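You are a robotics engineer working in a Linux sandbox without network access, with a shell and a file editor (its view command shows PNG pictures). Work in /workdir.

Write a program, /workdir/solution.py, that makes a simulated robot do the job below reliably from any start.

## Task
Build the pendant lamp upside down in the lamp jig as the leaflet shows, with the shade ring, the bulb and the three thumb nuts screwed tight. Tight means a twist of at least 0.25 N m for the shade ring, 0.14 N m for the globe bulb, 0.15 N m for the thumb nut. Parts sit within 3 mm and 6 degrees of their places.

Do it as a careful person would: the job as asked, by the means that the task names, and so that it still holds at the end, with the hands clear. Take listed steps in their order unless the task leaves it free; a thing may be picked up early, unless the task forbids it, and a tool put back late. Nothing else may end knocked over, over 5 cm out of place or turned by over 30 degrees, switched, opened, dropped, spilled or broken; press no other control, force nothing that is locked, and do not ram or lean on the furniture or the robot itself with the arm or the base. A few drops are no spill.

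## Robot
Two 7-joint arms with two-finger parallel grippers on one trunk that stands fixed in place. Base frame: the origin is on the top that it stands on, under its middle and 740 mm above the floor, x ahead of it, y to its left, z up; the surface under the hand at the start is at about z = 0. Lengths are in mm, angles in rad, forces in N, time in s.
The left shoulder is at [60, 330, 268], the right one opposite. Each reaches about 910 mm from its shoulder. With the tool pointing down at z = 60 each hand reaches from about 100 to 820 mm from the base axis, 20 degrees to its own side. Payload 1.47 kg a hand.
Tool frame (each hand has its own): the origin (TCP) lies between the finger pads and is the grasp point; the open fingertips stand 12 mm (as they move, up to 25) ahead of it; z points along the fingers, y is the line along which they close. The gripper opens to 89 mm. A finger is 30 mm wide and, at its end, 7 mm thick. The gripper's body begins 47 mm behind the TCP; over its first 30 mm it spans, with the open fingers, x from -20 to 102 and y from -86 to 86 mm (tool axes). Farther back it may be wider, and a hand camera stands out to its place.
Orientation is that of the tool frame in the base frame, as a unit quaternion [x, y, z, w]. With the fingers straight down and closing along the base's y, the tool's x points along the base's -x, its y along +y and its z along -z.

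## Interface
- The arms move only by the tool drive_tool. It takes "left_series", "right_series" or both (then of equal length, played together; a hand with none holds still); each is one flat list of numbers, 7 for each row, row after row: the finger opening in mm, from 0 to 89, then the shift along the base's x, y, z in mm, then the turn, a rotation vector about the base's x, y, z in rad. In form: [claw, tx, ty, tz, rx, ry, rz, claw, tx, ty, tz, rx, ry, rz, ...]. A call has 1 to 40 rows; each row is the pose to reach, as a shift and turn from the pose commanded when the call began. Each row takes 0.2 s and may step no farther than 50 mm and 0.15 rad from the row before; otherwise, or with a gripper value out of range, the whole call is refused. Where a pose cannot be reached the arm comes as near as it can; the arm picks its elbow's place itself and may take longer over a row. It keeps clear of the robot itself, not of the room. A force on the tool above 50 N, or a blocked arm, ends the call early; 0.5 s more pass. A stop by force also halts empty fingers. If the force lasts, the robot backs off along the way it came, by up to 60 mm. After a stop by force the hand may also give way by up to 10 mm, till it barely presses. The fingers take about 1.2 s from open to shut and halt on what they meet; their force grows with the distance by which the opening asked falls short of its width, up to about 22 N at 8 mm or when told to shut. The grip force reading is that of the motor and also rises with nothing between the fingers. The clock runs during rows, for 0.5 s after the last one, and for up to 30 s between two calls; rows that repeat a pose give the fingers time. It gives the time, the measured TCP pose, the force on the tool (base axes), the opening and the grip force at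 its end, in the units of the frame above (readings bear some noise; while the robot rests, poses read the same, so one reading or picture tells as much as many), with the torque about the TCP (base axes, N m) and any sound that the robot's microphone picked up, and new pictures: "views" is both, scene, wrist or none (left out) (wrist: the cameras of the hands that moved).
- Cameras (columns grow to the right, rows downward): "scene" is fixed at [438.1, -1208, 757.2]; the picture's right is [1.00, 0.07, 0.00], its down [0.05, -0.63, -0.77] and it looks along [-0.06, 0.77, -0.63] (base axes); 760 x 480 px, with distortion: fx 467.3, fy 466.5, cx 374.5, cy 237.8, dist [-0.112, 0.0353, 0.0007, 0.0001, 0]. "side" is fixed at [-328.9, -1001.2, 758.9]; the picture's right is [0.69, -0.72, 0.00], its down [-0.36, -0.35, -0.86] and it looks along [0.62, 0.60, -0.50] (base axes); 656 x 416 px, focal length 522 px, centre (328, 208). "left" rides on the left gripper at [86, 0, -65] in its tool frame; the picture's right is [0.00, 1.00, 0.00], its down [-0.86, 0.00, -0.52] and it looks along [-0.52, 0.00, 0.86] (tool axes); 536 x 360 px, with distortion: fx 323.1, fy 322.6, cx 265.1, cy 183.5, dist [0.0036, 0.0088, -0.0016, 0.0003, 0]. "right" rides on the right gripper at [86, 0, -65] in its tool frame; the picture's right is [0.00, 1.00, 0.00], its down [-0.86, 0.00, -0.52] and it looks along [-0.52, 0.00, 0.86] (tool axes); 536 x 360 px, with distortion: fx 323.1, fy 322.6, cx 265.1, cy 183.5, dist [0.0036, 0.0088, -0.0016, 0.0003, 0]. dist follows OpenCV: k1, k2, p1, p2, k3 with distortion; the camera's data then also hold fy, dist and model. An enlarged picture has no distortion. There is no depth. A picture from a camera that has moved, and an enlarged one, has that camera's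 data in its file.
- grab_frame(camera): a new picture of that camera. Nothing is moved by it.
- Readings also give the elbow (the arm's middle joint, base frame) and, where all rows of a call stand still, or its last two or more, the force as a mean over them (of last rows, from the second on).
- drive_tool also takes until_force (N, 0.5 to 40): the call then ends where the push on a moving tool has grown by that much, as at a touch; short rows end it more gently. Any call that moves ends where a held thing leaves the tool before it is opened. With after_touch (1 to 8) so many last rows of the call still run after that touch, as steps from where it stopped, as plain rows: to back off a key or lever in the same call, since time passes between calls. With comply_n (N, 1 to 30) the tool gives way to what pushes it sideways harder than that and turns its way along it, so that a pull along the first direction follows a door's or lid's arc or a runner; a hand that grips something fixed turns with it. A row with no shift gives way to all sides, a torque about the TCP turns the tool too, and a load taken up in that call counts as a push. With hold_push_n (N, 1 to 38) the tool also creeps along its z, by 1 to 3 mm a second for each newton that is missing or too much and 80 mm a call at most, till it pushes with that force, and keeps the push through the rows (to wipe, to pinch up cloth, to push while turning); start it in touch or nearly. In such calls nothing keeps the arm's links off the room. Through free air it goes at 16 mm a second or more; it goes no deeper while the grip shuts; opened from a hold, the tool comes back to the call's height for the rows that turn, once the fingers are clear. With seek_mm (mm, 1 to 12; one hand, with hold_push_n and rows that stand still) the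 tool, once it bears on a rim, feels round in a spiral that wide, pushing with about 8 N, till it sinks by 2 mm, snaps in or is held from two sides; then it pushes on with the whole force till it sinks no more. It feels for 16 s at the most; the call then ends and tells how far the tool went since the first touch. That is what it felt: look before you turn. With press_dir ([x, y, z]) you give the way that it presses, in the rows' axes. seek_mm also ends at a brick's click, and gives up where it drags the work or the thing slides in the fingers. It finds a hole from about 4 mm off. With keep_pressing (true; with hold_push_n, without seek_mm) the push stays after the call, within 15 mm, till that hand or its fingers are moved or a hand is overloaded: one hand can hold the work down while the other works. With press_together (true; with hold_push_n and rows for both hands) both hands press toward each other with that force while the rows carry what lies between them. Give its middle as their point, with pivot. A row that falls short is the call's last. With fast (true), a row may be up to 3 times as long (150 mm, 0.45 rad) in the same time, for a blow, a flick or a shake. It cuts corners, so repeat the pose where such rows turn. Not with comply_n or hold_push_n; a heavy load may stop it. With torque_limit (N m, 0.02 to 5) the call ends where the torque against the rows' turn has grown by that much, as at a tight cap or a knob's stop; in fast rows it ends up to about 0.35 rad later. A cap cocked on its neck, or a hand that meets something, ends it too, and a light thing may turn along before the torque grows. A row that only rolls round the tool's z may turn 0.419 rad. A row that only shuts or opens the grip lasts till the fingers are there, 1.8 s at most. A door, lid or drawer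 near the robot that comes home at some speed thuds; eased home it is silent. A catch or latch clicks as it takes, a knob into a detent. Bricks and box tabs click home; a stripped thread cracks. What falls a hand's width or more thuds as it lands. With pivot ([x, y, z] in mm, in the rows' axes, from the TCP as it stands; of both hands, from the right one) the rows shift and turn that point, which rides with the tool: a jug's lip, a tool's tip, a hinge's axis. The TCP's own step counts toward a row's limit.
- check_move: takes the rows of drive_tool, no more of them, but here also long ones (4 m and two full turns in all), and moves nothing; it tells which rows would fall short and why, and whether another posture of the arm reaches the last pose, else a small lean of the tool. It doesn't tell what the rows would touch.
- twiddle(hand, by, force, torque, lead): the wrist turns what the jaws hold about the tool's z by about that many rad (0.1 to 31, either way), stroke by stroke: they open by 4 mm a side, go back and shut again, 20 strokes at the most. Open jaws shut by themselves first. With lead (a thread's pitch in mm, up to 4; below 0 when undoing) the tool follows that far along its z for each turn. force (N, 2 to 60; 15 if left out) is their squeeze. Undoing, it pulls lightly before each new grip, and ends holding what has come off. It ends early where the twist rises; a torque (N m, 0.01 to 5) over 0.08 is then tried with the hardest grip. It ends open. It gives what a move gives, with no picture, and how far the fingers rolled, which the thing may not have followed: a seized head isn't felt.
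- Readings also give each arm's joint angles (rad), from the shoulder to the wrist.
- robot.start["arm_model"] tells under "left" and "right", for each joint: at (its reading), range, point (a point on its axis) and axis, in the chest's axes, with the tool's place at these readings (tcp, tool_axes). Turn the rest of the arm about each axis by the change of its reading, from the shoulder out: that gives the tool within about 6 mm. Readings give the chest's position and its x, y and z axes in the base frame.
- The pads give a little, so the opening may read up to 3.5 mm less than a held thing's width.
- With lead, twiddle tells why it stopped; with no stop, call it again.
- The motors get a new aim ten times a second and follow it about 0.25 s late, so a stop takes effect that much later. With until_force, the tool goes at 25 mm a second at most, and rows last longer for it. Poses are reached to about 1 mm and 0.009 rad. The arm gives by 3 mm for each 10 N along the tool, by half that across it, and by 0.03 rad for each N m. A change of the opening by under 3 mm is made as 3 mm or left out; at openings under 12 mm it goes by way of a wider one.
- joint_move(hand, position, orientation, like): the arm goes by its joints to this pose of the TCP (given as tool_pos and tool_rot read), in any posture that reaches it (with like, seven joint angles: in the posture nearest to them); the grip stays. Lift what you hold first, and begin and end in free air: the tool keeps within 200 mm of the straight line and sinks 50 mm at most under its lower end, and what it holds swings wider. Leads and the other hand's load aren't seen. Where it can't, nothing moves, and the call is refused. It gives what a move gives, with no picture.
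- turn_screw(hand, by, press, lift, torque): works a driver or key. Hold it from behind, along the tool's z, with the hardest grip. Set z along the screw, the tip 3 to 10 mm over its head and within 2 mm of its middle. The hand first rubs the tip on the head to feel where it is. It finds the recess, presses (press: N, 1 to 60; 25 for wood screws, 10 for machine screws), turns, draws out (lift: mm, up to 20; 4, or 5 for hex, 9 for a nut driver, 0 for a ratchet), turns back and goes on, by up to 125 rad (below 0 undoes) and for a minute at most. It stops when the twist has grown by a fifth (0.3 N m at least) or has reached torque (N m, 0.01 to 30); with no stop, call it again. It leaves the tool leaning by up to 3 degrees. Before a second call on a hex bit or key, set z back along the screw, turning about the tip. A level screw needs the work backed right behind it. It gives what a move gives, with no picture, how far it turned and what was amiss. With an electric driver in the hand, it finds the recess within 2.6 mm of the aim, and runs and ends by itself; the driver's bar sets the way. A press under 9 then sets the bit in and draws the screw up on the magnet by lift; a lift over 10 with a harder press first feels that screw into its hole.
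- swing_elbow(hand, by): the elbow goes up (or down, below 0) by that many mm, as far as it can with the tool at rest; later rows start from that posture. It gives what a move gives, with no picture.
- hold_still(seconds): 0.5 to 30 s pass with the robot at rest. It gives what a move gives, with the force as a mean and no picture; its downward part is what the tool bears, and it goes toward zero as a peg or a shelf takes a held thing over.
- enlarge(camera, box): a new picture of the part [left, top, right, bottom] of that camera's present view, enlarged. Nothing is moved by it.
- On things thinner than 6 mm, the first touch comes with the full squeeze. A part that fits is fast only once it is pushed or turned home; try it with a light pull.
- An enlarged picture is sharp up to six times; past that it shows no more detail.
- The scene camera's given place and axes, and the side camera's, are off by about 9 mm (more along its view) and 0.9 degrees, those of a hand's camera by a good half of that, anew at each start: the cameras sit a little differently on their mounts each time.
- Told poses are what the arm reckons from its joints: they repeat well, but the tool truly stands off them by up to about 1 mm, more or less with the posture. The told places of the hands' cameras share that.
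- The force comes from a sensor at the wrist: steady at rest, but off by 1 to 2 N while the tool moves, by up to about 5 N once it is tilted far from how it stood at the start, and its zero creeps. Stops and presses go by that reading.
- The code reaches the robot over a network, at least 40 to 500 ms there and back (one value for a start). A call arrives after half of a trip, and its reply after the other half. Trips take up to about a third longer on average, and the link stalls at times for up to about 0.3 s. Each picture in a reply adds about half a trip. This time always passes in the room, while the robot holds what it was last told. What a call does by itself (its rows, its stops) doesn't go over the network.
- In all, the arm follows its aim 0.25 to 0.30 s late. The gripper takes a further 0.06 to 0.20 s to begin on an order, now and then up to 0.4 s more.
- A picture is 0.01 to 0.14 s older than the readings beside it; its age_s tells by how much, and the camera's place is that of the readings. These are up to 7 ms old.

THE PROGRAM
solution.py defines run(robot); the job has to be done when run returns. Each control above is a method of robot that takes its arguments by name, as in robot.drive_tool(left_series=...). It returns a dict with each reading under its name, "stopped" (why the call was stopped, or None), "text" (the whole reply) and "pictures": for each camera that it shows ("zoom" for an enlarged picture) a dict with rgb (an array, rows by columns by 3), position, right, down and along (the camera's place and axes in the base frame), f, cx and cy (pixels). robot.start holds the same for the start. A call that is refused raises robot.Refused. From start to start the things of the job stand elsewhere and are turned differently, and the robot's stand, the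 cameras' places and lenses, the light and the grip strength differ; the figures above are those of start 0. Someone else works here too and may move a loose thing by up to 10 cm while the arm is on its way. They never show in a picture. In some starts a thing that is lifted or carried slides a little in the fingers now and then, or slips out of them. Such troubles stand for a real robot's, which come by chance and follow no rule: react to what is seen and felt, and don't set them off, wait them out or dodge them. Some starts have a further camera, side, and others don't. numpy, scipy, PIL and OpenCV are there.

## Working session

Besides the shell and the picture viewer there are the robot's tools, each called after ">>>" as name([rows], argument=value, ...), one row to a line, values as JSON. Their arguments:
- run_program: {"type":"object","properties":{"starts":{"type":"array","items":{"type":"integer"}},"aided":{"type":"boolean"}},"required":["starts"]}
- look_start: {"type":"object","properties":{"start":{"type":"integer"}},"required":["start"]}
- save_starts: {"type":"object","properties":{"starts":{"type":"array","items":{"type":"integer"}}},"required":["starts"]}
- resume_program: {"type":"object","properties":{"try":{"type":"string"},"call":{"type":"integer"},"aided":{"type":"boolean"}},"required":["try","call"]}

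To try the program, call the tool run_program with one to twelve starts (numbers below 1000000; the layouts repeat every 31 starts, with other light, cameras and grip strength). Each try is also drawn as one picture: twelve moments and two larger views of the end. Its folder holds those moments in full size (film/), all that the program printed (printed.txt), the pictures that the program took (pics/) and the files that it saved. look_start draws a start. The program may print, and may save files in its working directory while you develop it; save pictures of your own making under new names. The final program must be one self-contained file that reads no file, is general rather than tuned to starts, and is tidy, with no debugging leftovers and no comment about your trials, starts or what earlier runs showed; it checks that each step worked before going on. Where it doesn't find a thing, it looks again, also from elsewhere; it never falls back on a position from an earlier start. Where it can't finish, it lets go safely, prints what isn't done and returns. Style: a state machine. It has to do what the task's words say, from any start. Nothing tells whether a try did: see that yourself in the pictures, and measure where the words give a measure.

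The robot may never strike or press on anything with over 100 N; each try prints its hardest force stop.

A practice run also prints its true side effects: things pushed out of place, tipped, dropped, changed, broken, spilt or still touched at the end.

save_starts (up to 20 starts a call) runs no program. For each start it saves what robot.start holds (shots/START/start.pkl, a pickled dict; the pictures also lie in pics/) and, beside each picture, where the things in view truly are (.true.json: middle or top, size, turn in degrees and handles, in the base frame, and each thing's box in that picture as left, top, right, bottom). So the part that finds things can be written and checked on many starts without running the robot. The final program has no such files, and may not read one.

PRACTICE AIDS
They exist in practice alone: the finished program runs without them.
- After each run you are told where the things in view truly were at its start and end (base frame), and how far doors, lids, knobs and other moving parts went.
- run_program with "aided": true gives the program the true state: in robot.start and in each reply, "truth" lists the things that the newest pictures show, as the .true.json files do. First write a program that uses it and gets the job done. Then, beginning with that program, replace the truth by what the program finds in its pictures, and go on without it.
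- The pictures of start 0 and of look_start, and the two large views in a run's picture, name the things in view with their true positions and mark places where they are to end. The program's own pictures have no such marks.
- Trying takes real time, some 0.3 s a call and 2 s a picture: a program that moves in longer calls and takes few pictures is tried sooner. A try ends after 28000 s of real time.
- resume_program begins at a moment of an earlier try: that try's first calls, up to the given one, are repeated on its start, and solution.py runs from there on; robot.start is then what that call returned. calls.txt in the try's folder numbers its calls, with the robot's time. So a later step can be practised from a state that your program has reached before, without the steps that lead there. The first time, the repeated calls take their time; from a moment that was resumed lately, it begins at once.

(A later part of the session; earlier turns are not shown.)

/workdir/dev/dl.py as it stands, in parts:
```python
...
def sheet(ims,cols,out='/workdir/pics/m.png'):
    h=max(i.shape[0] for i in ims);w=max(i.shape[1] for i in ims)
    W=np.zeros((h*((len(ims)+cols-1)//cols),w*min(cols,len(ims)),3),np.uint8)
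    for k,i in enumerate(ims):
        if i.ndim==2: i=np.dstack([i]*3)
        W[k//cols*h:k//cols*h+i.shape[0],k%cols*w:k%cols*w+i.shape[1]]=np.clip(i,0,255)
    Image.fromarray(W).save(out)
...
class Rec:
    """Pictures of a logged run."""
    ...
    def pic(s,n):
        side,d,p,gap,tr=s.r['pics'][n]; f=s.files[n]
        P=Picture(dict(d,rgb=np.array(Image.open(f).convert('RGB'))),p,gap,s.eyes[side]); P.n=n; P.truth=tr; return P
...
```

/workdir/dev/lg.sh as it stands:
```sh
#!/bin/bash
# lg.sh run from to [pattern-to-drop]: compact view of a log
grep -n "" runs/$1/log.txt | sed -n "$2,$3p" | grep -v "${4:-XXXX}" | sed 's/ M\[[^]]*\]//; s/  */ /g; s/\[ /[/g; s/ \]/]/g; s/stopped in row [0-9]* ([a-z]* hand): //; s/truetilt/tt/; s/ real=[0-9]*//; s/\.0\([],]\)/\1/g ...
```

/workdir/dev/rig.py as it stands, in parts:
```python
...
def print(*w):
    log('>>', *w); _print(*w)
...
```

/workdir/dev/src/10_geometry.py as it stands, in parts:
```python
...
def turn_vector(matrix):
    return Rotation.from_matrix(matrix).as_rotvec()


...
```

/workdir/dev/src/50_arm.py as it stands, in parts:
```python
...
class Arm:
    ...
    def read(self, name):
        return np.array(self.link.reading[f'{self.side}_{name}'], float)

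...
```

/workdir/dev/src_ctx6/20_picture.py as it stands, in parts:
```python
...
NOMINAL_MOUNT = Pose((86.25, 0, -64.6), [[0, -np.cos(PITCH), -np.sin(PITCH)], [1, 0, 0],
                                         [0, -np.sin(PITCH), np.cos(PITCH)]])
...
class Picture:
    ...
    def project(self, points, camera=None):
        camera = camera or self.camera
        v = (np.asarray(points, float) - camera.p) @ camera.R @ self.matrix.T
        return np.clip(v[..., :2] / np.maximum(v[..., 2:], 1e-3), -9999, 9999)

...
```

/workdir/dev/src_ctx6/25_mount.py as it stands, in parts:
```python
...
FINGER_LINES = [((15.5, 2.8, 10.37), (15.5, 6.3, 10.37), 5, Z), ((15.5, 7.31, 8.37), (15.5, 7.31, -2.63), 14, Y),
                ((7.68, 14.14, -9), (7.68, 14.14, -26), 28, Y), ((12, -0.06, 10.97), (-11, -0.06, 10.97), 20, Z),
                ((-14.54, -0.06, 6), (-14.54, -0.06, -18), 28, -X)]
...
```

```bash
cd /workdir; cat dev/dl.py dev/rj.py; cat dev/src/20_picture.py dev/src/25_mount.py
```

```text
import pickle,time,json,glob,sys,os
from PIL import Image
for _f in sorted(glob.glob('/workdir/dev/src/*.py')): exec(compile(open(_f).read(),_f,'exec'))
np.set_printoptions(precision=2,suppress=True,linewidth=200)
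def mount_of(c): return Pose(NOMINAL_MOUNT.p+c[:3],turn(c[3:6])@NOMINAL_MOUNT.R)
CAL=pickle.load(open('/workdir/dev/cal007.pkl','rb'))
def loadpic(png,mount=None):
    d=json.load(open(png[:-4]+'.json')); d['rgb']=np.array(Image.open(png).convert('RGB'))
    if mount is None: return Picture(d)
    told=Picture(d).camera
    return Picture(d,(told*NOMINAL_MOUNT.inverse()).p,mount,88.8)
def ortho(pic,c,half,cell):
    g=np.arange(-half,half+1e-6,cell); P=np.stack(np.broadcast_arrays(c[0]-g[:,None],c[1]-g[None,:],c[2]),-1)
    return sample(pic.rgb,pic.project(P))
def sheet(ims,cols,out='/workdir/pics/m.png'):
    h=max(i.shape[0] for i in ims);w=max(i.shape[1] for i in ims)
    W=np.zeros((h*((len(ims)+cols-1)//cols),w*min(cols,len(ims)),3),np.uint8)
    for k,i in enumerate(ims):
        if i.ndim==2: i=np.dstack([i]*3)
        W[k//cols*h:k//cols*h+i.shape[0],k%cols*w:k%cols*w+i.shape[1]]=np.clip(i,0,255)
    Image.fromarray(W).save(out)
def truth(s):
    th={}
    for f in glob.glob(f'/workdir/shots/{s}/pics/*.true.json'):
        for t in json.load(open(f))['things']: th[t['name'],tuple(t['centre'])]=t
    return list(th.values())
def saved(run):
    S=pickle.load(open(glob.glob(f'/workdir/runs/{run}*/saved.pkl')[0],'rb')); out={}
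    for n in S:
        p=Picture.__new__(Picture); p.__dict__.update(S[n]); p.camera=Pose(*S[n]['camera']); p.tool=S[n]['tool'] and Pose(*S[n]['tool']); out[n]=p; p.fingers=[Thing('fingers',p.tool,Shape(*finger_solids(p.opening)))] if p.tool else []; p.__dict__.pop('tones',None)
    return out
def overlay(pic,pts,k=2,box=None,col=(0,255,0),im=None):
    if im is None: im=cv2.resize(pic.rgb,None,fx=k,fy=k,interpolation=cv2.INTER_CUBIC)
    for u,v in (pic.project(pts)+0.5)*k-0.5:
        if 0<=u<im.shape[1] and 0<=v<im.shape[0]: cv2.circle(im,(int(round(u)),int(round(v))),1 if k>2 else 0,col,-1)
    return im
def show(pic,things,others=(),k=3,gain=1.3,crop=True,pad=12):
    im=cv2.resize(np.clip(pic.rgb*float(gain),0,255).astype(np.uint8),None,fx=k,fy=k,interpolation=cv2.INTER_CUBIC); al=[]
    for t in things:
        e,_=t.shape.edges(t.pose.inverse()(pic.camera.p)); e=t.pose(e); e=e[pic.sees(e,[*things,*others])]; al.append(e); overlay(pic,e,k,im=im)
    al=np.vstack(al)
    if crop and len(al):
        uv=pic.project(al); a=np.maximum(uv.min(0)-pad,0).astype(int); b=(uv.max(0)+pad).astype(int); im=im[a[1]*k:b[1]*k,a[0]*k:b[0]*k]
    return im[::-1,::-1]
SURV=[0,1,2,3,4,7,9,10,12,13,15,16]
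def survey(s):
    raw=pickle.load(open(glob.glob(f'/workdir/runs/*_start{s}/survey.pkl')[0],'rb')); out=[]
    for h in('right','left'):
        e=Eye(); P=[Picture(d,p,g,e) for a,d,p,g in raw if a==h]; e.calibrate(P); out+=P
    return out
def DEBUG(*a): pass
_r=open('/workdir/dev/rig_old.py').read(); exec(_r[_r.index('NAMES ='):_r.index('def setup')])
def true_things(s): return [true_thing(t) for t in truth(s) if t['name'] in NAMES]
class Rec:
    """Pictures of a logged run."""
    def __init__(s,run):
        s.dir=glob.glob(f'/workdir/runs/{run}')[0]; s.r=pickle.load(open(s.dir+'/rec.pkl','rb')); s.eyes={}
        for h,(m,t) in s.r['eyes'].items(): e=s.eyes[h]=Eye(); e.mount=Pose(*m); e.table=t
        s.files=dict(zip(s.r['pics'],[f for f in sorted(glob.glob(s.dir+'/pics/*.png'),key=lambda f:int(os.path.basename(f).split('_')[0])) if '/000_' not in f]))
    def pic(s,n):
        side,d,p,gap,tr=s.r['pics'][n]; f=s.files[n]
        P=Picture(dict(d,rgb=np.array(Image.open(f).convert('RGB'))),p,gap,s.eyes[side]); P.n=n; P.truth=tr; return P
    def fit(s,k):
        f=s.r['fits'][k]; return f,Thing(f['kind'],Pose(*f['end'])),[s.pic(n) for n in f['pics']],[Thing(a,Pose(*b)) for a,b in f['others']]
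def tru(pic,kind): return [x for x in pic.truth if NAMES.get(x['name'])==kind]
# rebuild a Job from a logged moment: j=rejob('030_start8',-1)
exec(open('/workdir/dev/t7.py').read())
def rejob(run,k=-1,call=None):
    R=Rec(run); S=int(run.split('start')[1])%31; B=R.r['bench']
    n,things,joints=B[k] if call is None else [b for b in B if b[0]<=call][-1]
    r=Fake(S); j=Job(r); j.R=R; j.n=n
    for kind,pose,m in things:
        t=Thing(kind,Pose(*pose)); j.bench.add(t)
        if m: j.planner.mounted.append(t)
    j.planner.mounted.sort(key=lambda t:ORDER.index(t.kind))
    for a in j.arms: setq(j,a,joints[a.side])
    return j
def setq(j,a,q):
    p,f,_,_=a.chain.forward(q); d={f'{a.side}_joint angles':list(q),f'{a.side}_tool_pos':list(p[0]),f'{a.side}_tool_rot':list(Rotation.from_matrix(f[0]).as_quat())}
    a.link.reading.update(d); a.link.robot.r.update(d)


# ---------------------------------------------------------------------------
# Pictures and the fitting of edges
# ---------------------------------------------------------------------------

PITCH = np.radians(31.15)
NOMINAL_MOUNT = Pose((86.25, 0, -64.6), [[0, -np.cos(PITCH), -np.sin(PITCH)], [1, 0, 0],
                                         [0, -np.sin(PITCH), np.cos(PITCH)]])


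def ramp(value, low, high):
    return np.clip((value - low) / (high - low), 0, 1)


class Picture:
    """A picture from a hand's camera, freed of its distortion; the eye tells the mount and the table's tones."""

    def __init__(self, data, tool_place, opening, eye):
        self.matrix = np.array([[data['f'], 0, data['cx']], [0, data.get('fy', data['f']), data['cy']], [0, 0, 1]], float)
        rgb = np.ascontiguousarray(np.asarray(data['rgb'])[..., :3])
        self.size = np.array(rgb.shape[1::-1])
        maps = cv2.initUndistortRectifyMap(self.matrix, np.array(data.get('dist', np.zeros(5)), float), None, self.matrix,
                                           rgb.shape[1::-1], cv2.CV_32FC1)
        self.rgb = cv2.remap(rgb, *maps, cv2.INTER_CUBIC, borderMode=cv2.BORDER_REPLICATE)
        axes = turn(turn_vector(np.column_stack([data['right'], data['down'], data['along']])))
        self.tool, self.opening, self.eye = Pose(tool_place, axes @ NOMINAL_MOUNT.R.T), opening, eye
        self.fingers = Thing('fingers', self.tool, Shape(*finger_solids(opening)))

    @cached_property
    def camera(self):
        return self.tool * self.eye.mount

    def project(self, points, camera=None):
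        camera = camera or self.camera
        v = (np.asarray(points, float) - camera.p) @ camera.R @ self.matrix.T
        return np.clip(v[..., :2] / np.maximum(v[..., 2:], 1e-3), -9999, 9999)

    def contains(self, uv, border=2):
        return np.all((uv >= border) & (uv <= self.size - 1 - border), -1)

    @cached_property
    def tones(self):
        """Brightness and two colour contrasts, on a logarithmic scale."""
        r, g, b = np.log(cv2.GaussianBlur(self.rgb.astype(np.float32), (0, 0), 0.6) + 14).transpose(2, 0, 1)
        return np.dstack([(r + g + b) / 3, 1.2 * (r - g), 0.6 * (r + g) - 1.2 * b])

    @cached_property
    def colours(self):
        """How far each pixel is of each colour, as against the table top."""
        light, red, yellow = (self.tones - self.eye.table).transpose(2, 0, 1)
        grey, gold = ramp(-red - yellow, 0.12, 0.28), ramp(yellow, 0.14, 0.32) * ramp(-red, -0.35, -0.2)
        return {'white': grey * ramp(light, -0.25, 0.15), 'black': grey * ramp(-light, 0.05, 0.3), 'gold': gold,
                'red': ramp(red, 0.2, 0.45), 'wood': (1 - grey) * (1 - gold) * ramp(light, -0.1, 0.3)}

    def outline(self, points):
        """1 within the outline of the convex body with these corners."""
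        corners = cv2.convexHull(np.round(self.project(points) * 8).astype(np.int32))
        return cv2.fillConvexPoly(np.zeros(self.rgb.shape[:2], np.float32), corners, 1, shift=3)

    @cached_property
    def unhidden(self):
        """1 where the fingers leave the view free."""
        hidden = np.max([self.outline(self.tool(solid.hull)) for solid in self.fingers.shape.solids], 0)
        return cv2.erode(1 - hidden, np.ones((7, 7)))

    def sees(self, points, things):
        """Which points lie in the picture and are hidden neither by these things nor by the fingers."""
        seen = self.contains(self.project(points), 4) & ((points - self.camera.p) @ self.camera.axis > 20)
        rays = unit(self.camera.p - points)
        for thing in [*things, self.fingers]:
            along = ((thing.middle - points) * rays).sum(1)
            half = thing.shape.extent ** 2 - ((thing.middle - points) ** 2).sum(1) + along ** 2
            half = np.sqrt(np.maximum(half, 0))
            t, end = np.maximum(along - half, 0.8), np.minimum(along + half, np.linalg.norm(self.camera.p - points, axis=1))
            slack = 1.0 if thing is self.fingers else -0.3
            for _ in range(60):
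                live = np.flatnonzero(seen & (t < end))
                if not len(live):
                    break
                free = thing.distance(points[live] + t[live, None] * rays[live], True) - slack
                seen[live[free < 0]] = False
                t[live] += np.maximum(free, 1.0)
        return seen


def sample(image, uv):
    uv = np.asarray(uv, np.float32)
    return cv2.remap(image, uv[..., 0], uv[..., 1], cv2.INTER_LINEAR, borderMode=cv2.BORDER_REPLICATE)


class Freedom:
    """The ways in which a pose is in doubt: spreads of shifts (mm) and turns (rad) in the axes of a frame."""

    def __init__(self, frame, shifts, turns=(0, 0, 0)):
        spreads = np.array([*shifts, *turns], float)
        self.pivot = frame.p
        self.twists = (np.kron(np.eye(2), frame.R.T) * spreads[:, None])[spreads > 0]

    def moved(self, pose, amounts):
        twist = amounts @ self.twists
        return pose.turned(turn(twist[3:]), self.pivot).shifted(twist[:3])


STEP = 0.5


def edge_evidence(picture, thing, poses, others, reach):
    """For each visible edge point of the thing at poses[0]: how much the picture looks like an edge at offsets
    across it, and by how many pixels each of the further poses moves it."""
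    local, tangents = thing.shape.edges(poses[0].inverse()(picture.camera.p))
    seen = picture.sees(poses[0](local), [Thing(thing.kind, poses[0], thing.shape), *others])
    offsets = np.arange(-reach - 1, reach + 1.1, STEP)
    if not seen.any():
        return np.zeros((0, len(offsets) - 4)), np.zeros((0, len(poses) - 1))
    local, tangents = local[seen], tangents[seen]
    uv = picture.project(poses[0](local))
    along = unit(picture.project(poses[0](local + 0.1 * tangents)) - uv)
    across = along[:, ::-1] * (1, -1)
    lines = uv[:, None] + offsets[:, None] * across[:, None]
    tones = sum(sample(picture.tones, lines + k * along[:, None]) for k in (-1.2, 0, 1.2)) / 3
    slope = np.linalg.norm(tones[:, 3:-1] - tones[:, 1:-3], axis=-1)
    evidence = slope / (ndimage.maximum_filter1d(slope, 9, axis=1) + 0.06)
    moves = [((picture.project(pose(local)) - uv) * across).sum(1) for pose in poses[1:]]
    return evidence ** 2, np.column_stack(moves)


def fit(thing, pictures, freedom, others=()):
    """The pose within the freedom at which the thing's edges show best, how well they do, and how many were seen."""
    count = len(freedom.twists)
    amounts, spread = np.zeros(count), np.eye(count)
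    random = np.random.default_rng(0)
    others = [other for other in others if other is not thing]
    for reach in (40, 8, 4):
        poses = [freedom.moved(thing.pose, amounts + 0.02 * way) for way in np.vstack([np.zeros(count), np.eye(count)])]
        evidence, moves = (np.vstack(part) for part in zip(*(edge_evidence(p, thing, poses, others, reach) for p in pictures)))
        if len(evidence) < 12:
            return thing.pose, 0.0, len(evidence)
        moves, rows, centre = moves / 0.02, np.arange(len(evidence)), amounts
        mean_square = moves.T @ moves / len(moves)
        for width in {40: (16, 9, 5, 3), 8: (2.5, 1.4, 0.8), 4: (0.6, 0.3, 0.15)}[reach]:
            spread = np.linalg.cholesky(np.linalg.inv(mean_square / width ** 2 + np.eye(count) * max(0.5, 2 / width)))
            widest = np.sqrt(np.diag(spread.T @ mean_square @ spread)).max()
            smooth = ndimage.gaussian_filter1d(evidence, max(0.3, 0.1 * widest * min(count, 4) ** 0.5) / STEP, axis=1)
            smooth /= np.sqrt(np.maximum(smooth.max(1, keepdims=True), 0.3))
            tries = amounts + np.vstack([np.zeros(count), random.standard_normal((250 * count, count)) @ spread.T])
            index = np.clip(((tries - centre) @ moves.T + reach) / STEP, 0, evidence.shape[1] - 1.001)
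            low = index.astype(int)
            scores = (smooth[rows, low] * (1 + low - index) + smooth[rows, low + 1] * (index - low)).mean(1)
            scores -= 0.5 * (tries ** 2).sum(1) / (1.5 * len(rows) + 60)
            amounts = tries[np.argsort(-scores)[:1 if width > 1 else 6]].mean(0)
    index = np.round(((amounts - centre) @ moves.T + reach) / STEP).astype(int).clip(0, evidence.shape[1] - 1)
    return freedom.moved(thing.pose, amounts), float(ndimage.maximum_filter1d(evidence, 3, axis=1)[rows, index].mean()), len(rows)


# ---------------------------------------------------------------------------
# Where a hand's camera truly sits, from the outline of its own fingers
# ---------------------------------------------------------------------------

FINGER_LINES = [((15.5, 2.8, 10.37), (15.5, 6.3, 10.37), 5, Z), ((15.5, 7.31, 8.37), (15.5, 7.31, -2.63), 14, Y),
                ((7.68, 14.14, -9), (7.68, 14.14, -26), 28, Y), ((12, -0.06, 10.97), (-11, -0.06, 10.97), 20, Z),
                ((-14.54, -0.06, 6), (-14.54, -0.06, -18), 28, -X)]


def camera_mount(pictures):
    """The camera's pose in the tool frame, from several pictures taken with the fingers wide open."""
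    lens, rows = pictures[0], []
    for side, (start, end, count, outward) in product((1, -1), FINGER_LINES):
        line = np.linspace(start, end, count) + Y * lens.opening / 2
        rows += [np.array([point, unit(line[-1] - line[0]), outward]) * (1, side, 1) for point in line]
    points, tangents, outwards = np.transpose(rows, (1, 0, 2))
    grey = cv2.GaussianBlur(np.mean([p.rgb.mean(2) for p in pictures], 0).astype(np.float32), (0, 0), 0.7)

    def mount(x):
        return Pose(NOMINAL_MOUNT.p + 5 * x[:3], turn(0.008 * x[3:6]) @ NOMINAL_MOUNT.R)

    def pixels(x, places=points):
        return lens.project(places, mount(x))

    def normals(x):
        across = unit(pixels(x, points + 0.1 * tangents) - pixels(x))[:, ::-1] * (1, -1)
        return across * np.sign((across * (pixels(x, points + 0.1 * outwards) - pixels(x))).sum(1, keepdims=True))

    def slopes(x, reach):
        offsets = np.arange(-reach, reach + 0.01, 0.25)
        lines = pixels(x)[:, None] + offsets[:, None] * normals(x)[:, None]
        return offsets, np.gradient(sample(grey, lines), axis=1) * lens.contains(lines, 3)

    x = np.zeros(7)
    offsets, slope = slopes(x, 45)
    moves = np.column_stack([((pixels(way) - pixels(x)) * normals(x)).sum(1) for way in np.eye(7)])
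    tries = np.random.default_rng(0).standard_normal((20000, 7))
    index = np.clip((tries @ moves.T - offsets[0]) * 4, 0, len(offsets) - 1).astype(int)
    x = tries[ndimage.gaussian_filter1d(np.tanh(slope), 6, axis=1)[np.arange(len(points)), index].sum(1).argmax()]
    for reach in (6, 4, 3, 3):
        offsets, slope = slopes(x, reach)
        weights = np.maximum(slope - 0.6 * slope.max(1, keepdims=True), 0) + 1e-9
        across, clear = normals(x), (slope.max(1) > 0.8) & lens.contains(pixels(x), 5)
        found = pixels(x) + across * (weights @ offsets / weights.sum(1))[:, None]
        x = least_squares(lambda x: np.append((((pixels(x) - found) * across).sum(1) + 0.3 * x[6])[clear] / 0.2, x),
                          x, loss='soft_l1').x
    return mount(x)


class Eye:
    """What is known of a hand's camera."""

    def __init__(self):
        self.mount, self.table = NOMINAL_MOUNT, None

    def calibrate(self, pictures):
        self.mount = camera_mount(pictures)
        self.table = np.median(np.vstack([p.tones[p.unhidden > 0][::11] for p in pictures]), 0)
```

```bash
cd /workdir; grep -n "^[A-Z>]" runs/034_start25/log.txt | cut -c1-110 | head -70
```

```text
1:SURVEY t=0 real=0 
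24:SEARCH t=45.5 real=275 
38:PLAN t=80.1 real=387 
39:APPROACH t=80.1 real=389 right socket spot=None
46:GRIP t=114.6 real=493 
52:ALIGN t=124.5 real=533 
71:INSERT t=146.1 real=645 
84:CHECK t=160.5 real=701 
89:PLAN t=162.2 real=708 
90:APPROACH t=162.2 real=710 right sleeve spot=None
95:GRIP t=170.2 real=732 
101:ALIGN t=180.1 real=763 
109:INSERT t=184.1 real=782 
123:CHECK t=203.5 real=857 
127:PLAN t=203.5 real=858 
128:APPROACH t=203.5 real=860 left collar spot=None
134:GRIP t=214.2 real=884 
140:ALIGN t=224.0 real=910 
147:INSERT t=227.0 real=923 
197:>> INSERT: the collar does not go on
198:RECOVER t=277.1 real=1160 
201:ALIGN t=279.0 real=1166 
208:INSERT t=281.5 real=1183 
257:>> INSERT: the collar does not go on
258:RECOVER t=329.7 real=1453 
261:ALIGN t=331.6 real=1462 
268:INSERT t=334.0 real=1476 
317:>> INSERT: the collar does not go on
318:RECOVER t=382.5 real=1690 
321:SET_ASIDE t=384.3 real=1695 
331:PLAN t=396.7 real=1733 
332:APPROACH t=396.7 real=1735 left collar spot=None
336:GRIP t=400.4 real=1743 
342:ALIGN t=410.1 real=1768 
350:INSERT t=414.4 real=1787 
398:>> INSERT: the collar does not go on
399:RECOVER t=457.9 real=1964 
402:ALIGN t=459.8 real=1970 
409:INSERT t=462.2 real=1983 
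457:>> INSERT: the collar does not go on
458:RECOVER t=505.1 real=2163 
461:ALIGN t=507.0 real=2170 
468:INSERT t=509.4 real=2183 
521:>> INSERT: the collar does not go on
522:RECOVER t=560.6 real=2406 
525:SET_ASIDE t=562.4 real=2414 
535:PLAN t=576.3 real=2475 
536:APPROACH t=576.3 real=2476 left collar spot=None
540:GRIP t=580.1 real=2487 
546:ALIGN t=590.1 real=2519 
554:INSERT t=594.5 real=2541 
603:>> INSERT: the collar does not go on
604:RECOVER t=640.2 real=2772 
607:ALIGN t=642.0 real=2780 
614:INSERT t=644.4 real=2794 
675:>> INSERT: the collar does not go on
676:FINISH t=707.2 real=3100 
677:SET_ASIDE t=707.2 real=3100 
689:>> Not done: collar, shade, washer, ring, bulb, guard, nut, nut, nut.
```

```bash
cd /workdir; W=200 dev/lg.sh 034_start25 39 200
```

```text
39:APPROACH t=80.1 right socket spot=None
40: #47 107.6 joint l p[459.8,349.5,369.7] F[-0.1,0.1,0.6] g88.8 
41: #48 109.2 drive r p[276,-666.7,370] F[-0.1,0.1,-0.1] g55.9 
42: #49 111.5 joint r p[402.6,-765.1,184.7] F[-0.5,-1.4,-2.1] g55.9 
43: #50 113.8 joint r p[362,-319.7,89.6] F[1.1,1.5,0.7] g55.9 
44: #51 114.6 drive r p[362.4,-320.1,74.8] F[0.7,1.5,1.2] g55.9 
45: sight@52 150 [(0.53, 377), (0.47, 78), (0.46, 78)] moved [-0. -3.1 2.5] socket [446.7 -191.8 27.9] tilt 93.9 ERR [-0.2 -0.5 0.4] tt 95 
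46:GRIP t=114.6 
47: #53 115.9 drive r p[371.6,-318.3,72.5] F[1.1,1.7,0.7] g55.9 
48: #54 119.1 driveF r p[391,-285.8,42.4] F[0.7,1.5,0.8] g55.9 
49: #55 120.9 driveF r p[399,-271.3,28.7] F[1.2,1.2,0.6] g55.9 
50: #56 122.5 drive r p[398.9,-271.4,28.7] F[1.3,1.4,0.6] g38.0 
51: #57 124.5 drive r p[399.5,-271.6,68.7] F[1.3,2,-0.6] g38.0 
52:ALIGN t=124.5 
53: fit0@58 (0.54, 301) 0.48 moved [0.6 0.8 -2.7] socket [447.1 -190.9 67.2] tilt 95.4 ERR [0.4 0.3 -0.6] tt 96 
54: fit1@58 (0.54, 301) 0.54 moved [-0. 0. -0.] socket [447.1 -190.9 67.2] tilt 95.4 ERR [0.4 0.3 -0.6] tt 96 
55: fit2@58 (0.53, 301) 0.53 moved [-0. 0. 0.] socket [447.2 -190.9 67.2] tilt 95.4 ERR [0.4 0.3 -0.6] tt 96 
56: #59 129.7 drive r p[399,-271.2,263.8] F[0.9,1.4,-0.5] g38.0 
57: #60 131.5 joint r p[581.9,-306.7,286.6] F[0.7,0.1,-1.8] g38.0 
58: REFUSED joint_move right [645.8 -347.8 340.6] refused: it found no way there; nothing moved
59: #61 134.6 joint r p[573.9,-325.6,372] F[0.9,-0.8,-2.1] g38.0 
60: #62 136.0 joint r p[523.3,-352,393.3] F[0.6,-1,-2.4] g38.0 
61: #63 137.6 joint r p[459.7,-329.9,349.8] F[0.8,-0.1,-2.1] g38.0 
62: #64 139.8 joint r p[472.6,-243.4,303.6] F[0,0.1,-1.8] g38.0 
63: #65 142.1 joint r p[448.2,-175.1,271.2] F[-0.4,-1,-2.1] g38.0 
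64: #66 143.5 joint r p[408.6,-120.2,268.3] F[-0.7,-1.7,-3] g38.0 
65: #67 144.5 drive r p[408.6,-120.6,193.4] F[-0.9,-1.5,-2.9] g38.0 
66: fit3@68 (0.58, 301) 0.57 moved [0. 0.3 -0.] socket [405.8 -132. 100.3] tilt 1.2 ERR [-0.1 -0.9 0.3] yawerr -0 tt 0 
67: seat0@68 [(0.64, 46)] moved [-0.6 1. -0.1] jig [405. -129.5 0.1] tilt 0.0 yaw 90.1
68: #69 146.1 drive r p[407.5,-120.5,159.7] F[-0.9,-1.7,-3.1] g38.0 
69: fit4@70 (0.57, 301) 0.57 moved [-0. 0. -0.] socket [404.7 -130. 66.4] tilt 0.1 ERR [-0.2 -1. -0.6] yawerr 0 tt 1 
70: seat1@70 [(0.73, 137)] moved [0.2 -0.2 -0.3] jig [405.2 -129.7 -0.2] tilt 0.0 yaw 90.0
71:INSERT t=146.1 
72: #71 147.3 drive r p[408.1,-120.8,142.1] F[-0.4,-1.3,-3] g38.0 
73: #72 150.3 driveF r p[407.8,-121.1,133.7] F[-0.9,-1.9,-3.3] g38.0 
74: fit5@73 (0.59, 266) 0.59 moved [0. -0.1 -0.1] socket [404.9 -130.6 40.4] tilt 0.1 ERR [-0. -0.6 -0.6] yawerr -0 tt 1 
75: lower 41.0 [0. 0. 0.] 0.0 height 40.6 ok
76: #74 153.9 driveF r p[408,-120,115.4] F[-0.7,-1.4,-3.3] g38.0 
77: #75 156.0 driveF r p[407.6,-120.3,108.1] F[-1,-1.8,-1.7] g38.0 TOUCH
78: #76 157.2 driveF r p[407.5,-120.5,107.9] F[-1.1,-1.8,-1.5] g38.0 TOUCH
79: fit6@77 (0.55, 211) 0.56 moved [-0.1 0. -0.] socket [404.6 -130.6 14.5] tilt 0.4 ERR [-0.3 -1.3 -0.5] yawerr 1 tt 0 
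80: lower 12 [0. 0. 0.] 0.0 height 14.8 ok
81: #78 158.9 drive r p[407.5,-120.5,107.9] F[-0.8,-1.6,-1.5] g48.3 
82: #79 160.5 drive r p[422.1,-67.3,166.4] F[-1.1,-1.5,-1.5] g48.3 
83: height socket 14.8
84:CHECK t=160.5 
85: #80 162.2 joint r p[405,-130.3,206.5] F[-0.2,0.2,-0.6] g48.3 
86: seat2@81 [(0.55, 95)] moved [-0.1 -0.1 -0.4] jig [405. -129.8 -0.6] tilt 0.0 yaw 90.0
87: fit7@81 (0.65, 332) 0.65 moved [0.1 1.2 1.6] socket [405.1 -128.6 15.8] tilt 0.2 ERR [0.1 0.2 0.8] yawerr 1 tt 0 
88: height socket 15.0
89:PLAN t=162.2 
90:APPROACH t=162.2 right sleeve spot=None
91: #82 165.9 drive r p[405,-130.2,206.4] F[-0.4,0.2,-0.2] g72.5 
92: #83 169.4 joint r p[326,-170,141.5] F[-0.5,0.4,0] g72.5 
93: #84 170.2 drive r p[326.4,-170.7,111.9] F[-0.1,0.2,-0.1] g72.5 
94: sight@85 150 [(0.55, 381)] moved [-4. -1.9 -0.] sleeve [322.2 -171.9 -1.] tilt 0.0 ERR [0.2 -0.9 -1.] tt 0 
95:GRIP t=170.2 
96: #86 171.2 drive r p[322,-171.7,102.3] F[-0.4,0.1,-0.4] g72.5 
97: #87 174.3 driveF r p[322.9,-171.7,54.3] F[-0.2,0,0] g72.5 
98: #88 176.1 driveF r p[323,-171.8,32] F[-0.4,-0.2,-0.2] g72.5 
99: #89 178.3 drive r p[323,-171.8,32.1] F[-0.3,-0.3,-0.2] g54.1 
100: #90 180.1 drive r p[322.5,-172.1,71.7] F[-0.5,0,-1.4] g54.1 
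101:ALIGN t=180.1 
102: #91 181.3 drive r p[322,-172.3,146.9] F[-0.4,-0.1,-1.4] g54.1 
103: #92 182.7 joint r p[406,-130.3,204.3] F[-0.7,0.2,-1] g54.1 
104: fit8@93 (0.58, 354) 0.58 moved [0.8 -0.2 -0.] sleeve [406.2 -130.4 171.2] tilt 0.4 ERR [1.1 -0.3 -0.8] tt 0 
105: seat3@93 [(0.65, 303)] moved [-0.5 0.4 0.8] socket [404.5 -129.4 15.3] tilt 0.0 ERR [-0.5 -0.4 0.3] yawerr 1 tt 0 yaw -89.2
106: #94 184.1 drive r p[404.1,-128.7,172.6] F[-0.4,0.2,-0.8] g54.1 
107: fit9@95 (0.57, 353) 0.57 moved [-0. -0. -0.] sleeve [404.1 -128.7 139.4] tilt 0.1 ERR [1.1 0.3 -0.6] tt 0 
108: seat4@95 [(0.64, 418)] moved [-0.4 0.5 0.4] socket [404.7 -129.3 14.9] tilt 0.0 ERR [-0.3 -0.3 -0.1] yawerr 1 tt 0 yaw -89.2
109:INSERT t=184.1 
110: #96 185.4 drive r p[404.7,-129.6,153.8] F[-0.8,0.1,-1.2] g54.1 
111: #97 188.4 driveF r p[405.1,-129.3,146.3] F[-0.4,0.2,-0.9] g54.1 
112: fit10@98 (0.52, 355) 0.53 moved [0.1 -0.1 -0.1] sleeve [405.2 -129.4 113.] tilt 0.2 ERR [1.2 -0.4 -1.] tt 0 
113: lower 98.0 [0. 0. 0.] 0 height 98.2 ok
114: #99 191.8 driveF r p[405,-129.1,128.1] F[-0.1,0,-1.1] g54.1 
115: #100 195.0 driveF r p[404.6,-129,109.9] F[-0.2,-0.3,-0.8] g54.1 
116: #101 198.2 driveF r p[405,-129.2,91.4] F[-0.3,0.2,-0.6] g54.1 
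117: #102 200.4 driveF r p[404.9,-129,83.2] F[-0.4,0,1.9] g54.1 
118: fit11@103 (0.48, 219) 0.47 moved [-0.5 0.4 -0.1] sleeve [404.4 -128.6 49.8] tilt 0.4 ERR [0.5 0.3 -1.2] tt 0 
119: lower 33 [0. 0. 0.] 0 height 35.1 ok
120: #104 201.9 drive r p[404.3,-129.5,81.3] F[-0.5,0.4,-0.3] g63.9 
121: #105 203.5 drive r p[404.9,-129.5,161.6] F[-0.6,0.1,-0.4] g63.9 
122: height sleeve 35.1
123:CHECK t=203.5 
124: seat5@106 [(0.59, 189)] moved [-1.2 0.4 1.3] socket [403.8 -129.4 15.7] tilt 0.0 ERR [-0.2 -0.4 0.7] yawerr 1 tt 0 yaw -89.2
125: fit12@106 (0.6, 251) 0.6 moved [-0.1 0.4 0.3] sleeve [403.7 -129. 51.] tilt 0.5 ERR [-0.2 -0.1 0.] tt 0 
126: height sleeve 36.0
127:PLAN t=203.5 
128:APPROACH t=203.5 left collar spot=None
129: #107 207.8 joint r p[464.5,-426.6,263.1] F[-0.3,0.2,0] g63.9 
130: #108 209.6 joint r p[275.1,-666.5,370.5] F[-0.4,0.1,-0.5] g63.9 
131: #109 211.8 drive l p[459.8,350.1,369.6] F[0.1,-0.2,0.2] g75.9 
132: #110 214.2 joint l p[155.8,-132.6,102.9] F[0.1,0.1,0.5] g75.9 
133: sight@111 150 [(0.59, 371)] moved [-0.9 7.3 0.9] collar [154.9 -124.7 1.7] tilt 0.0 ERR [0.9 3.3 1.7] tt 0 
134:GRIP t=214.2 
135: #112 215.2 drive l p[154.9,-124.1,94.8] F[0,0.1,-0.2] g75.9 
136: #113 218.2 driveF l p[155.2,-124.3,46.6] F[-0.4,-0.4,0.2] g75.9 
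137: #114 220.0 driveF l p[154.2,-124.4,24.1] F[0.2,0,0.2] g75.9 
138: #115 222.2 drive l p[154.3,-124.5,24.2] F[-0.1,0.2,1] g57.3 
139: #116 224.0 drive l p[155.3,-124.3,64.2] F[-0.1,-0.1,-0.7] g57.3 
140:ALIGN t=224.0 
141: #117 225.6 joint l p[405.2,-130.2,194.3] F[0,-0.1,-0.4] g57.3 
142: fit13@118 (0.58, 301) 0.58 moved [-2.5 0.1 0.4] collar [402.8 -130.1 172.2] tilt 0.9 ERR [-3.3 2.9 2.2] tt 0 
143: seat6@118 [(0.5, 235)] moved [0. 0. 0.] socket [405. -129.8 14.4] tilt 0.0 ERR [1. -0.8 -0.6] yawerr 1 tt 0 yaw -89.2
144: #119 227.0 drive l p[407,-129.6,160.9] F[-0.2,-0.3,0] g57.3 
145: fit14@120 (0.57, 301) 0.57 moved [-0. 0.1 0.1] collar [404.4 -129.3 138.9] tilt 0.5 ERR [-2.6 3.7 2.9] tt 1 
146: seat7@120 [(0.39, 342)] moved [0. 0. 0.] socket [405. -129.8 14.4] tilt 0.0 ERR [1. -0.8 -0.6] yawerr 1 tt 0 yaw -89.2
147:INSERT t=227.0 
148: #121 228.3 drive l p[408,-129.8,142.2] F[0,0.1,-0.3] g57.3 
149: #122 230.2 driveF l p[408,-130.4,140.2] F[-0.3,0.1,0.6] g56.8 TOUCH
150: #123 232.4 driveF l p[407.1,-130.1,138.1] F[-0.9,-0.3,0.5] g56.4 TOUCH
151: #124 234.3 driveF l p[407.3,-130.4,137.9] F[-1.1,-0.1,0.6] g56.4 TOUCH
152: fit15@125 (0.24, 316) 0.53 moved [0.2 -0.6 -0.1] collar [404.2 -128.2 116.4] tilt 15.7 ERR [-2.5 4.2 2.1] tt 16 
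153: lower 98.0 [0. 0. 0.] 0 height 105.8 SHORT
154: #126 235.5 drive l p[407.3,-129.7,141.9] F[-0.1,0,-0.6] g56.4 
155: #127 236.7 drive l p[406.7,-125.3,142] F[0.4,-0.2,-0.4] g56.4 
156: #128 239.0 driveF l p[406.8,-125.5,139.7] F[0,0.1,0.4] g56.4 TOUCH
157: #129 240.6 driveF l p[406.9,-125.1,139.7] F[0.1,0,0.5] g56.4 TOUCH
158: fit16@130 (0.55, 323) 0.55 moved [0. -0. -0.] collar [405. -128.7 118.2] tilt 0.1 ERR [-2. 4.2 1.2] tt 1 
159: lower 98.0 [0. 0. 0.] 0 height 103.8 SHORT
160: #131 241.8 drive l p[406.8,-125,141.8] F[0.2,-0.1,-0.5] g56.4 
161: #132 242.6 drive l p[406.8,-123.8,141.6] F[0.4,-0.1,-0.4] g56.4 
162: #133 244.9 driveF l p[406.8,-123.9,139.4] F[0.3,0.3,0.8] g56.4 TOUCH
163: #134 246.7 driveF l p[406.8,-123.9,139.3] F[0.2,-0.3,0.6] g56.4 TOUCH
164: fit17@135 (0.55, 323) 0.55 moved [0. -0.1 -0.] collar [405. -127.5 117.8] tilt 0.7 ERR [-2.1 4.4 0.8] tt 1 
165: lower 98.0 [-0. 1.2 0.] 0 height 103.5 SHORT
166: #136 247.9 drive l p[406.9,-123.9,141.9] F[0.2,0.1,-0.8] g56.4 
167: #137 248.7 drive l p[406.8,-125.8,142] F[0.3,0,-0.7] g56.4 
168: #138 251.0 driveF l p[406.8,-126.1,139.7] F[0,0,0.5] g56.4 TOUCH
169: #139 252.8 driveF l p[406.6,-126,139.7] F[-0.1,0.2,0.7] g56.4 TOUCH
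170: fit18@140 (0.55, 323) 0.55 moved [0. 0. 0.] collar [404.6 -129.8 118.2] tilt 0.4 ERR [-2.4 4.2 1.2] tt 1 
171: lower 98.0 [0. -1.2 0.] 0 height 103.9 SHORT
172: #141 253.9 drive l p[406.4,-125.8,141.7] F[0.2,0,-0.9] g56.4 
173: #142 254.8 drive l p[405.7,-124.2,141.4] F[0.8,-0.1,-0.7] g56.4 
174: #143 256.5 driveF l p[405.8,-124.2,139.6] F[0.1,-0.1,0.4] g56.4 TOUCH
175: #144 258.3 driveF l p[405.9,-124.4,139.6] F[0,0.2,0.9] g56.4 TOUCH
176: fit19@145 (0.55, 323) 0.55 moved [-0. -0. 0.] collar [404.1 -128.4 118.1] tilt 0.2 ERR [-2. 3.6 1.1] tt 1 
177: lower 98.0 [-1. 0.6 0.] 0 height 103.8 SHORT
178: #146 259.4 drive l p[405.2,-124.3,141.5] F[0.4,-0.3,-1.1] g56.4 
179: #147 260.2 drive l p[407.8,-125.2,142.2] F[0.4,-0.1,-0.8] g56.4 
180: #148 262.5 driveF l p[408,-125.4,139.4] F[0.2,-0.4,0.5] g56.4 TOUCH
181: #149 264.0 driveF l p[408,-125.4,139.4] F[0.2,-0.5,0.7] g56.4 TOUCH
182: fit20@150 (0.55, 322) 0.55 moved [-0. -0. -0.] collar [406. -129.2 117.9] tilt 0.5 ERR [-2. 3.8 0.9] tt 1 
183: lower 98.0 [1. -0.6 0.] 0 height 103.6 SHORT
184: #151 265.2 drive l p[407.9,-125.4,142] F[0.3,0.1,-0.9] g56.4 
185: #152 266.1 drive l p[405.6,-125.3,141.8] F[0.5,-0.1,-1] g56.4 
186: #153 268.2 driveF l p[406,-125.5,139.5] F[0.1,-0.1,0.3] g56.4 TOUCH
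187: #154 270.1 driveF l p[405.9,-125.5,139.5] F[-0.1,0.2,0.5] g56.4 TOUCH
188: fit21@155 (0.55, 323) 0.55 moved [0. 0. 0.] collar [403.9 -129.4 118.1] tilt 0.2 ERR [-2. 3.6 1.1] tt 1 
189: lower 98.0 [-1. -0.6 0.] 0 height 103.7 SHORT
190: #156 271.3 drive l p[406.1,-125,141.7] F[0.2,-0.1,-1] g56.4 
191: #157 272.1 drive l p[406.9,-124.4,141.4] F[0.5,0,-0.8] g56.4 
192: #158 274.4 driveF l p[406.9,-124.5,139.3] F[0.1,-0.2,0.4] g56.4 TOUCH
193: #159 275.9 driveF l p[407,-124.5,139.3] F[0,-0.4,0.9] g56.4 TOUCH
194: fit22@160 (0.55, 322) 0.55 moved [-0. -0. -0.] collar [405.2 -128.5 117.8] tilt 0.4 ERR [-2.8 4.5 0.8] tt 1 
195: lower 98.0 [1. 0.6 0.] 0 height 103.5 SHORT
196: #161 277.1 drive l p[407.1,-124.3,142] F[0.2,-0.2,-0.7] g56.4 
197:>> INSERT: the collar does not go on
198:RECOVER t=277.1 
199: #162 277.9 drive l p[407.1,-124.7,142.8] F[0.3,-0.1,-0.9] g56.4 
200: #163 279.0 drive l p[407.8,-124.9,163.1] F[0.6,-0.1,-0.9] g56.4 
```

```bash
cd /workdir/dev; cat calib.py; cat > c1.py <<'E'
exec(open('/workdir/dev/dl.py').read())
R=Rec('034_start25')
ims=[]
for h in ('left','right'):
    ns=[n for n,v in R.r['pics'].items() if v[0]==h and n<=36 and v[3]>85]
    P=[R.pic(n) for n in ns]
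    m=R.eyes[h].mount
    print(h,ns,m.p-NOMINAL_MOUNT.p,np.degrees(turn_vector(m.R@NOMINAL_MOUNT.R.T)))
    grey=np.mean([p.rgb.astype(float) for p in P],0)
    im=cv2.resize(np.clip(grey*1.2,0,255).astype(np.uint8),None,fx=2,fy=2,interpolation=cv2.INTER_CUBIC)
    for side,(a,b,c,o) in product((1,-1),FINGER_LINES):
        line=(np.linspace(a,b,c)+Y*P[0].opening/2)*(1,side,1)
        for u,v in (P[0].project(line,m)+0.5)*2-0.5: cv2.circle(im,(int(round(u)),int(round(v))),0,(0,255,0),-1)
    ims.append(im)
sheet(ims,1)
E
python3 c1.py
```

```text
# joint least squares of shape parameters and poses on recorded pictures
exec(open('/workdir/dev/dl.py').read())
def calib(kind,make,P,obs,fixed=(),rounds=4,sig=0.8):
    names=[k for k in P if k not in fixed]; P=dict(P); poses=[o[1] for o in obs]
    for it in range(rounds):
        sh=make(**P); per=[make(**{**P,k:P[k]+0.013}) for k in names]; rows=[];rhs=[];info=[]
        n=len(names)+6*len(obs)
        for i,(pic,_,others,centre) in enumerate(obs):
            pose=poses[i]; eye=pose.inverse()(pic.camera.p); L,T=sh.edges(eye)
            seen=pic.sees(pose(L),[Thing(kind,pose,sh),*others]); uv=pic.project(pose(L))
            al=unit(pic.project(pose(L+0.1*T))-uv); ac=al[:,::-1]*(1,-1); reach=2.5 if it==0 else 1.5
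            off=np.arange(-reach,reach+.01,0.25); lines=uv[:,None]+off[:,None]*ac[:,None]
            g=np.linalg.norm(sample(pic.tones,lines+0.5*ac[:,None])-sample(pic.tones,lines-0.5*ac[:,None]),axis=-1)
            k=g.argmax(1); ok=seen&(k>0)&(k<len(off)-1)&(g.max(1)>0.05)
            w=np.maximum(g-0.8*g.max(1,keepdims=True),0)+1e-9; d=w@off/w.sum(1)
            J=np.zeros((len(L),n))
            for j,s2 in enumerate(per):
                L2=s2.edges(eye)[0]
                if L2.shape==L.shape: J[:,j]=((pic.project(pose(L2))-uv)*ac).sum(1)/0.013
            c=pose(sh.middle); b=len(names)+6*i
            for j,e in enumerate(np.eye(3)):
                J[:,b+j]=((pic.project(pose(L)+0.05*e)-uv)*ac).sum(1)/0.05
                J[:,b+3+j]=((pic.project(pose.turned(turn(e*0.001),c)(L))-uv)*ac).sum(1)/0.001
            wt=1/np.sqrt(1+(d/0.7)**2)/0.9
            rows.append((J*wt[:,None])[ok]); rhs.append((d*wt)[ok]); info.append((ok.sum(),round(float(np.abs(d[ok]).mean()),2)))
            pr=np.zeros((6,n)); pr[:3,b:b+3]=np.eye(3)/sig; pr[3:,b+3:b+6]=np.eye(3)/0.02
            ctr=pose((0,0,sh.hull[:,2].max()/2))
            rows.append(pr); rhs.append(np.r_[(centre-ctr)/sig,turn_vector(obs[i][1].R@pose.R.T)/0.02])
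        rows.append(np.eye(len(names),n)/1.5); rhs.append(np.zeros(len(names)))
        A=np.vstack(rows); x=np.linalg.lstsq(A,np.concatenate(rhs),rcond=None)[0]
        for j,k in enumerate(names): P[k]+=x[j]
        for i in range(len(obs)):
            b=len(names)+6*i; poses[i]=poses[i].turned(turn(x[b+3:b+6]),poses[i](sh.middle)).shifted(x[b:b+3])
    sd=np.sqrt(np.diag(np.linalg.inv(A.T@A)))
    print({k:f'{P[k]:.2f}±{sd[j]:.2f}' for j,k in enumerate(names)}); 
    err=np.array([p((0,0,sh.hull[:,2].max()/2))-o[3] for p,o in zip(poses,obs)]); print('err mean',err.mean(0),'sd',err.std(0),'res',np.mean([i[1] for i in info]),len(obs))
    return P,poses
def truth_pose(kind,t):
    th=true_thing(dict(t,tilt=t['tilt'] if t['tilt']>20 else 0)); return th.pose
def others_of(pic,kind):
    return [true_thing(t) for t in pic.truth if t['name'] in NAMES and NAMES[t['name']]!=kind]
left [12, 14, 16, 18, 31, 33, 35] [-2.   -6.32 10.7 ] [-1.12 -0.11  0.07]
right [3, 5, 7, 9, 21, 23, 25, 27] [  2.81   3.43 -12.71] [-0.05 -0.07  0.01]
```

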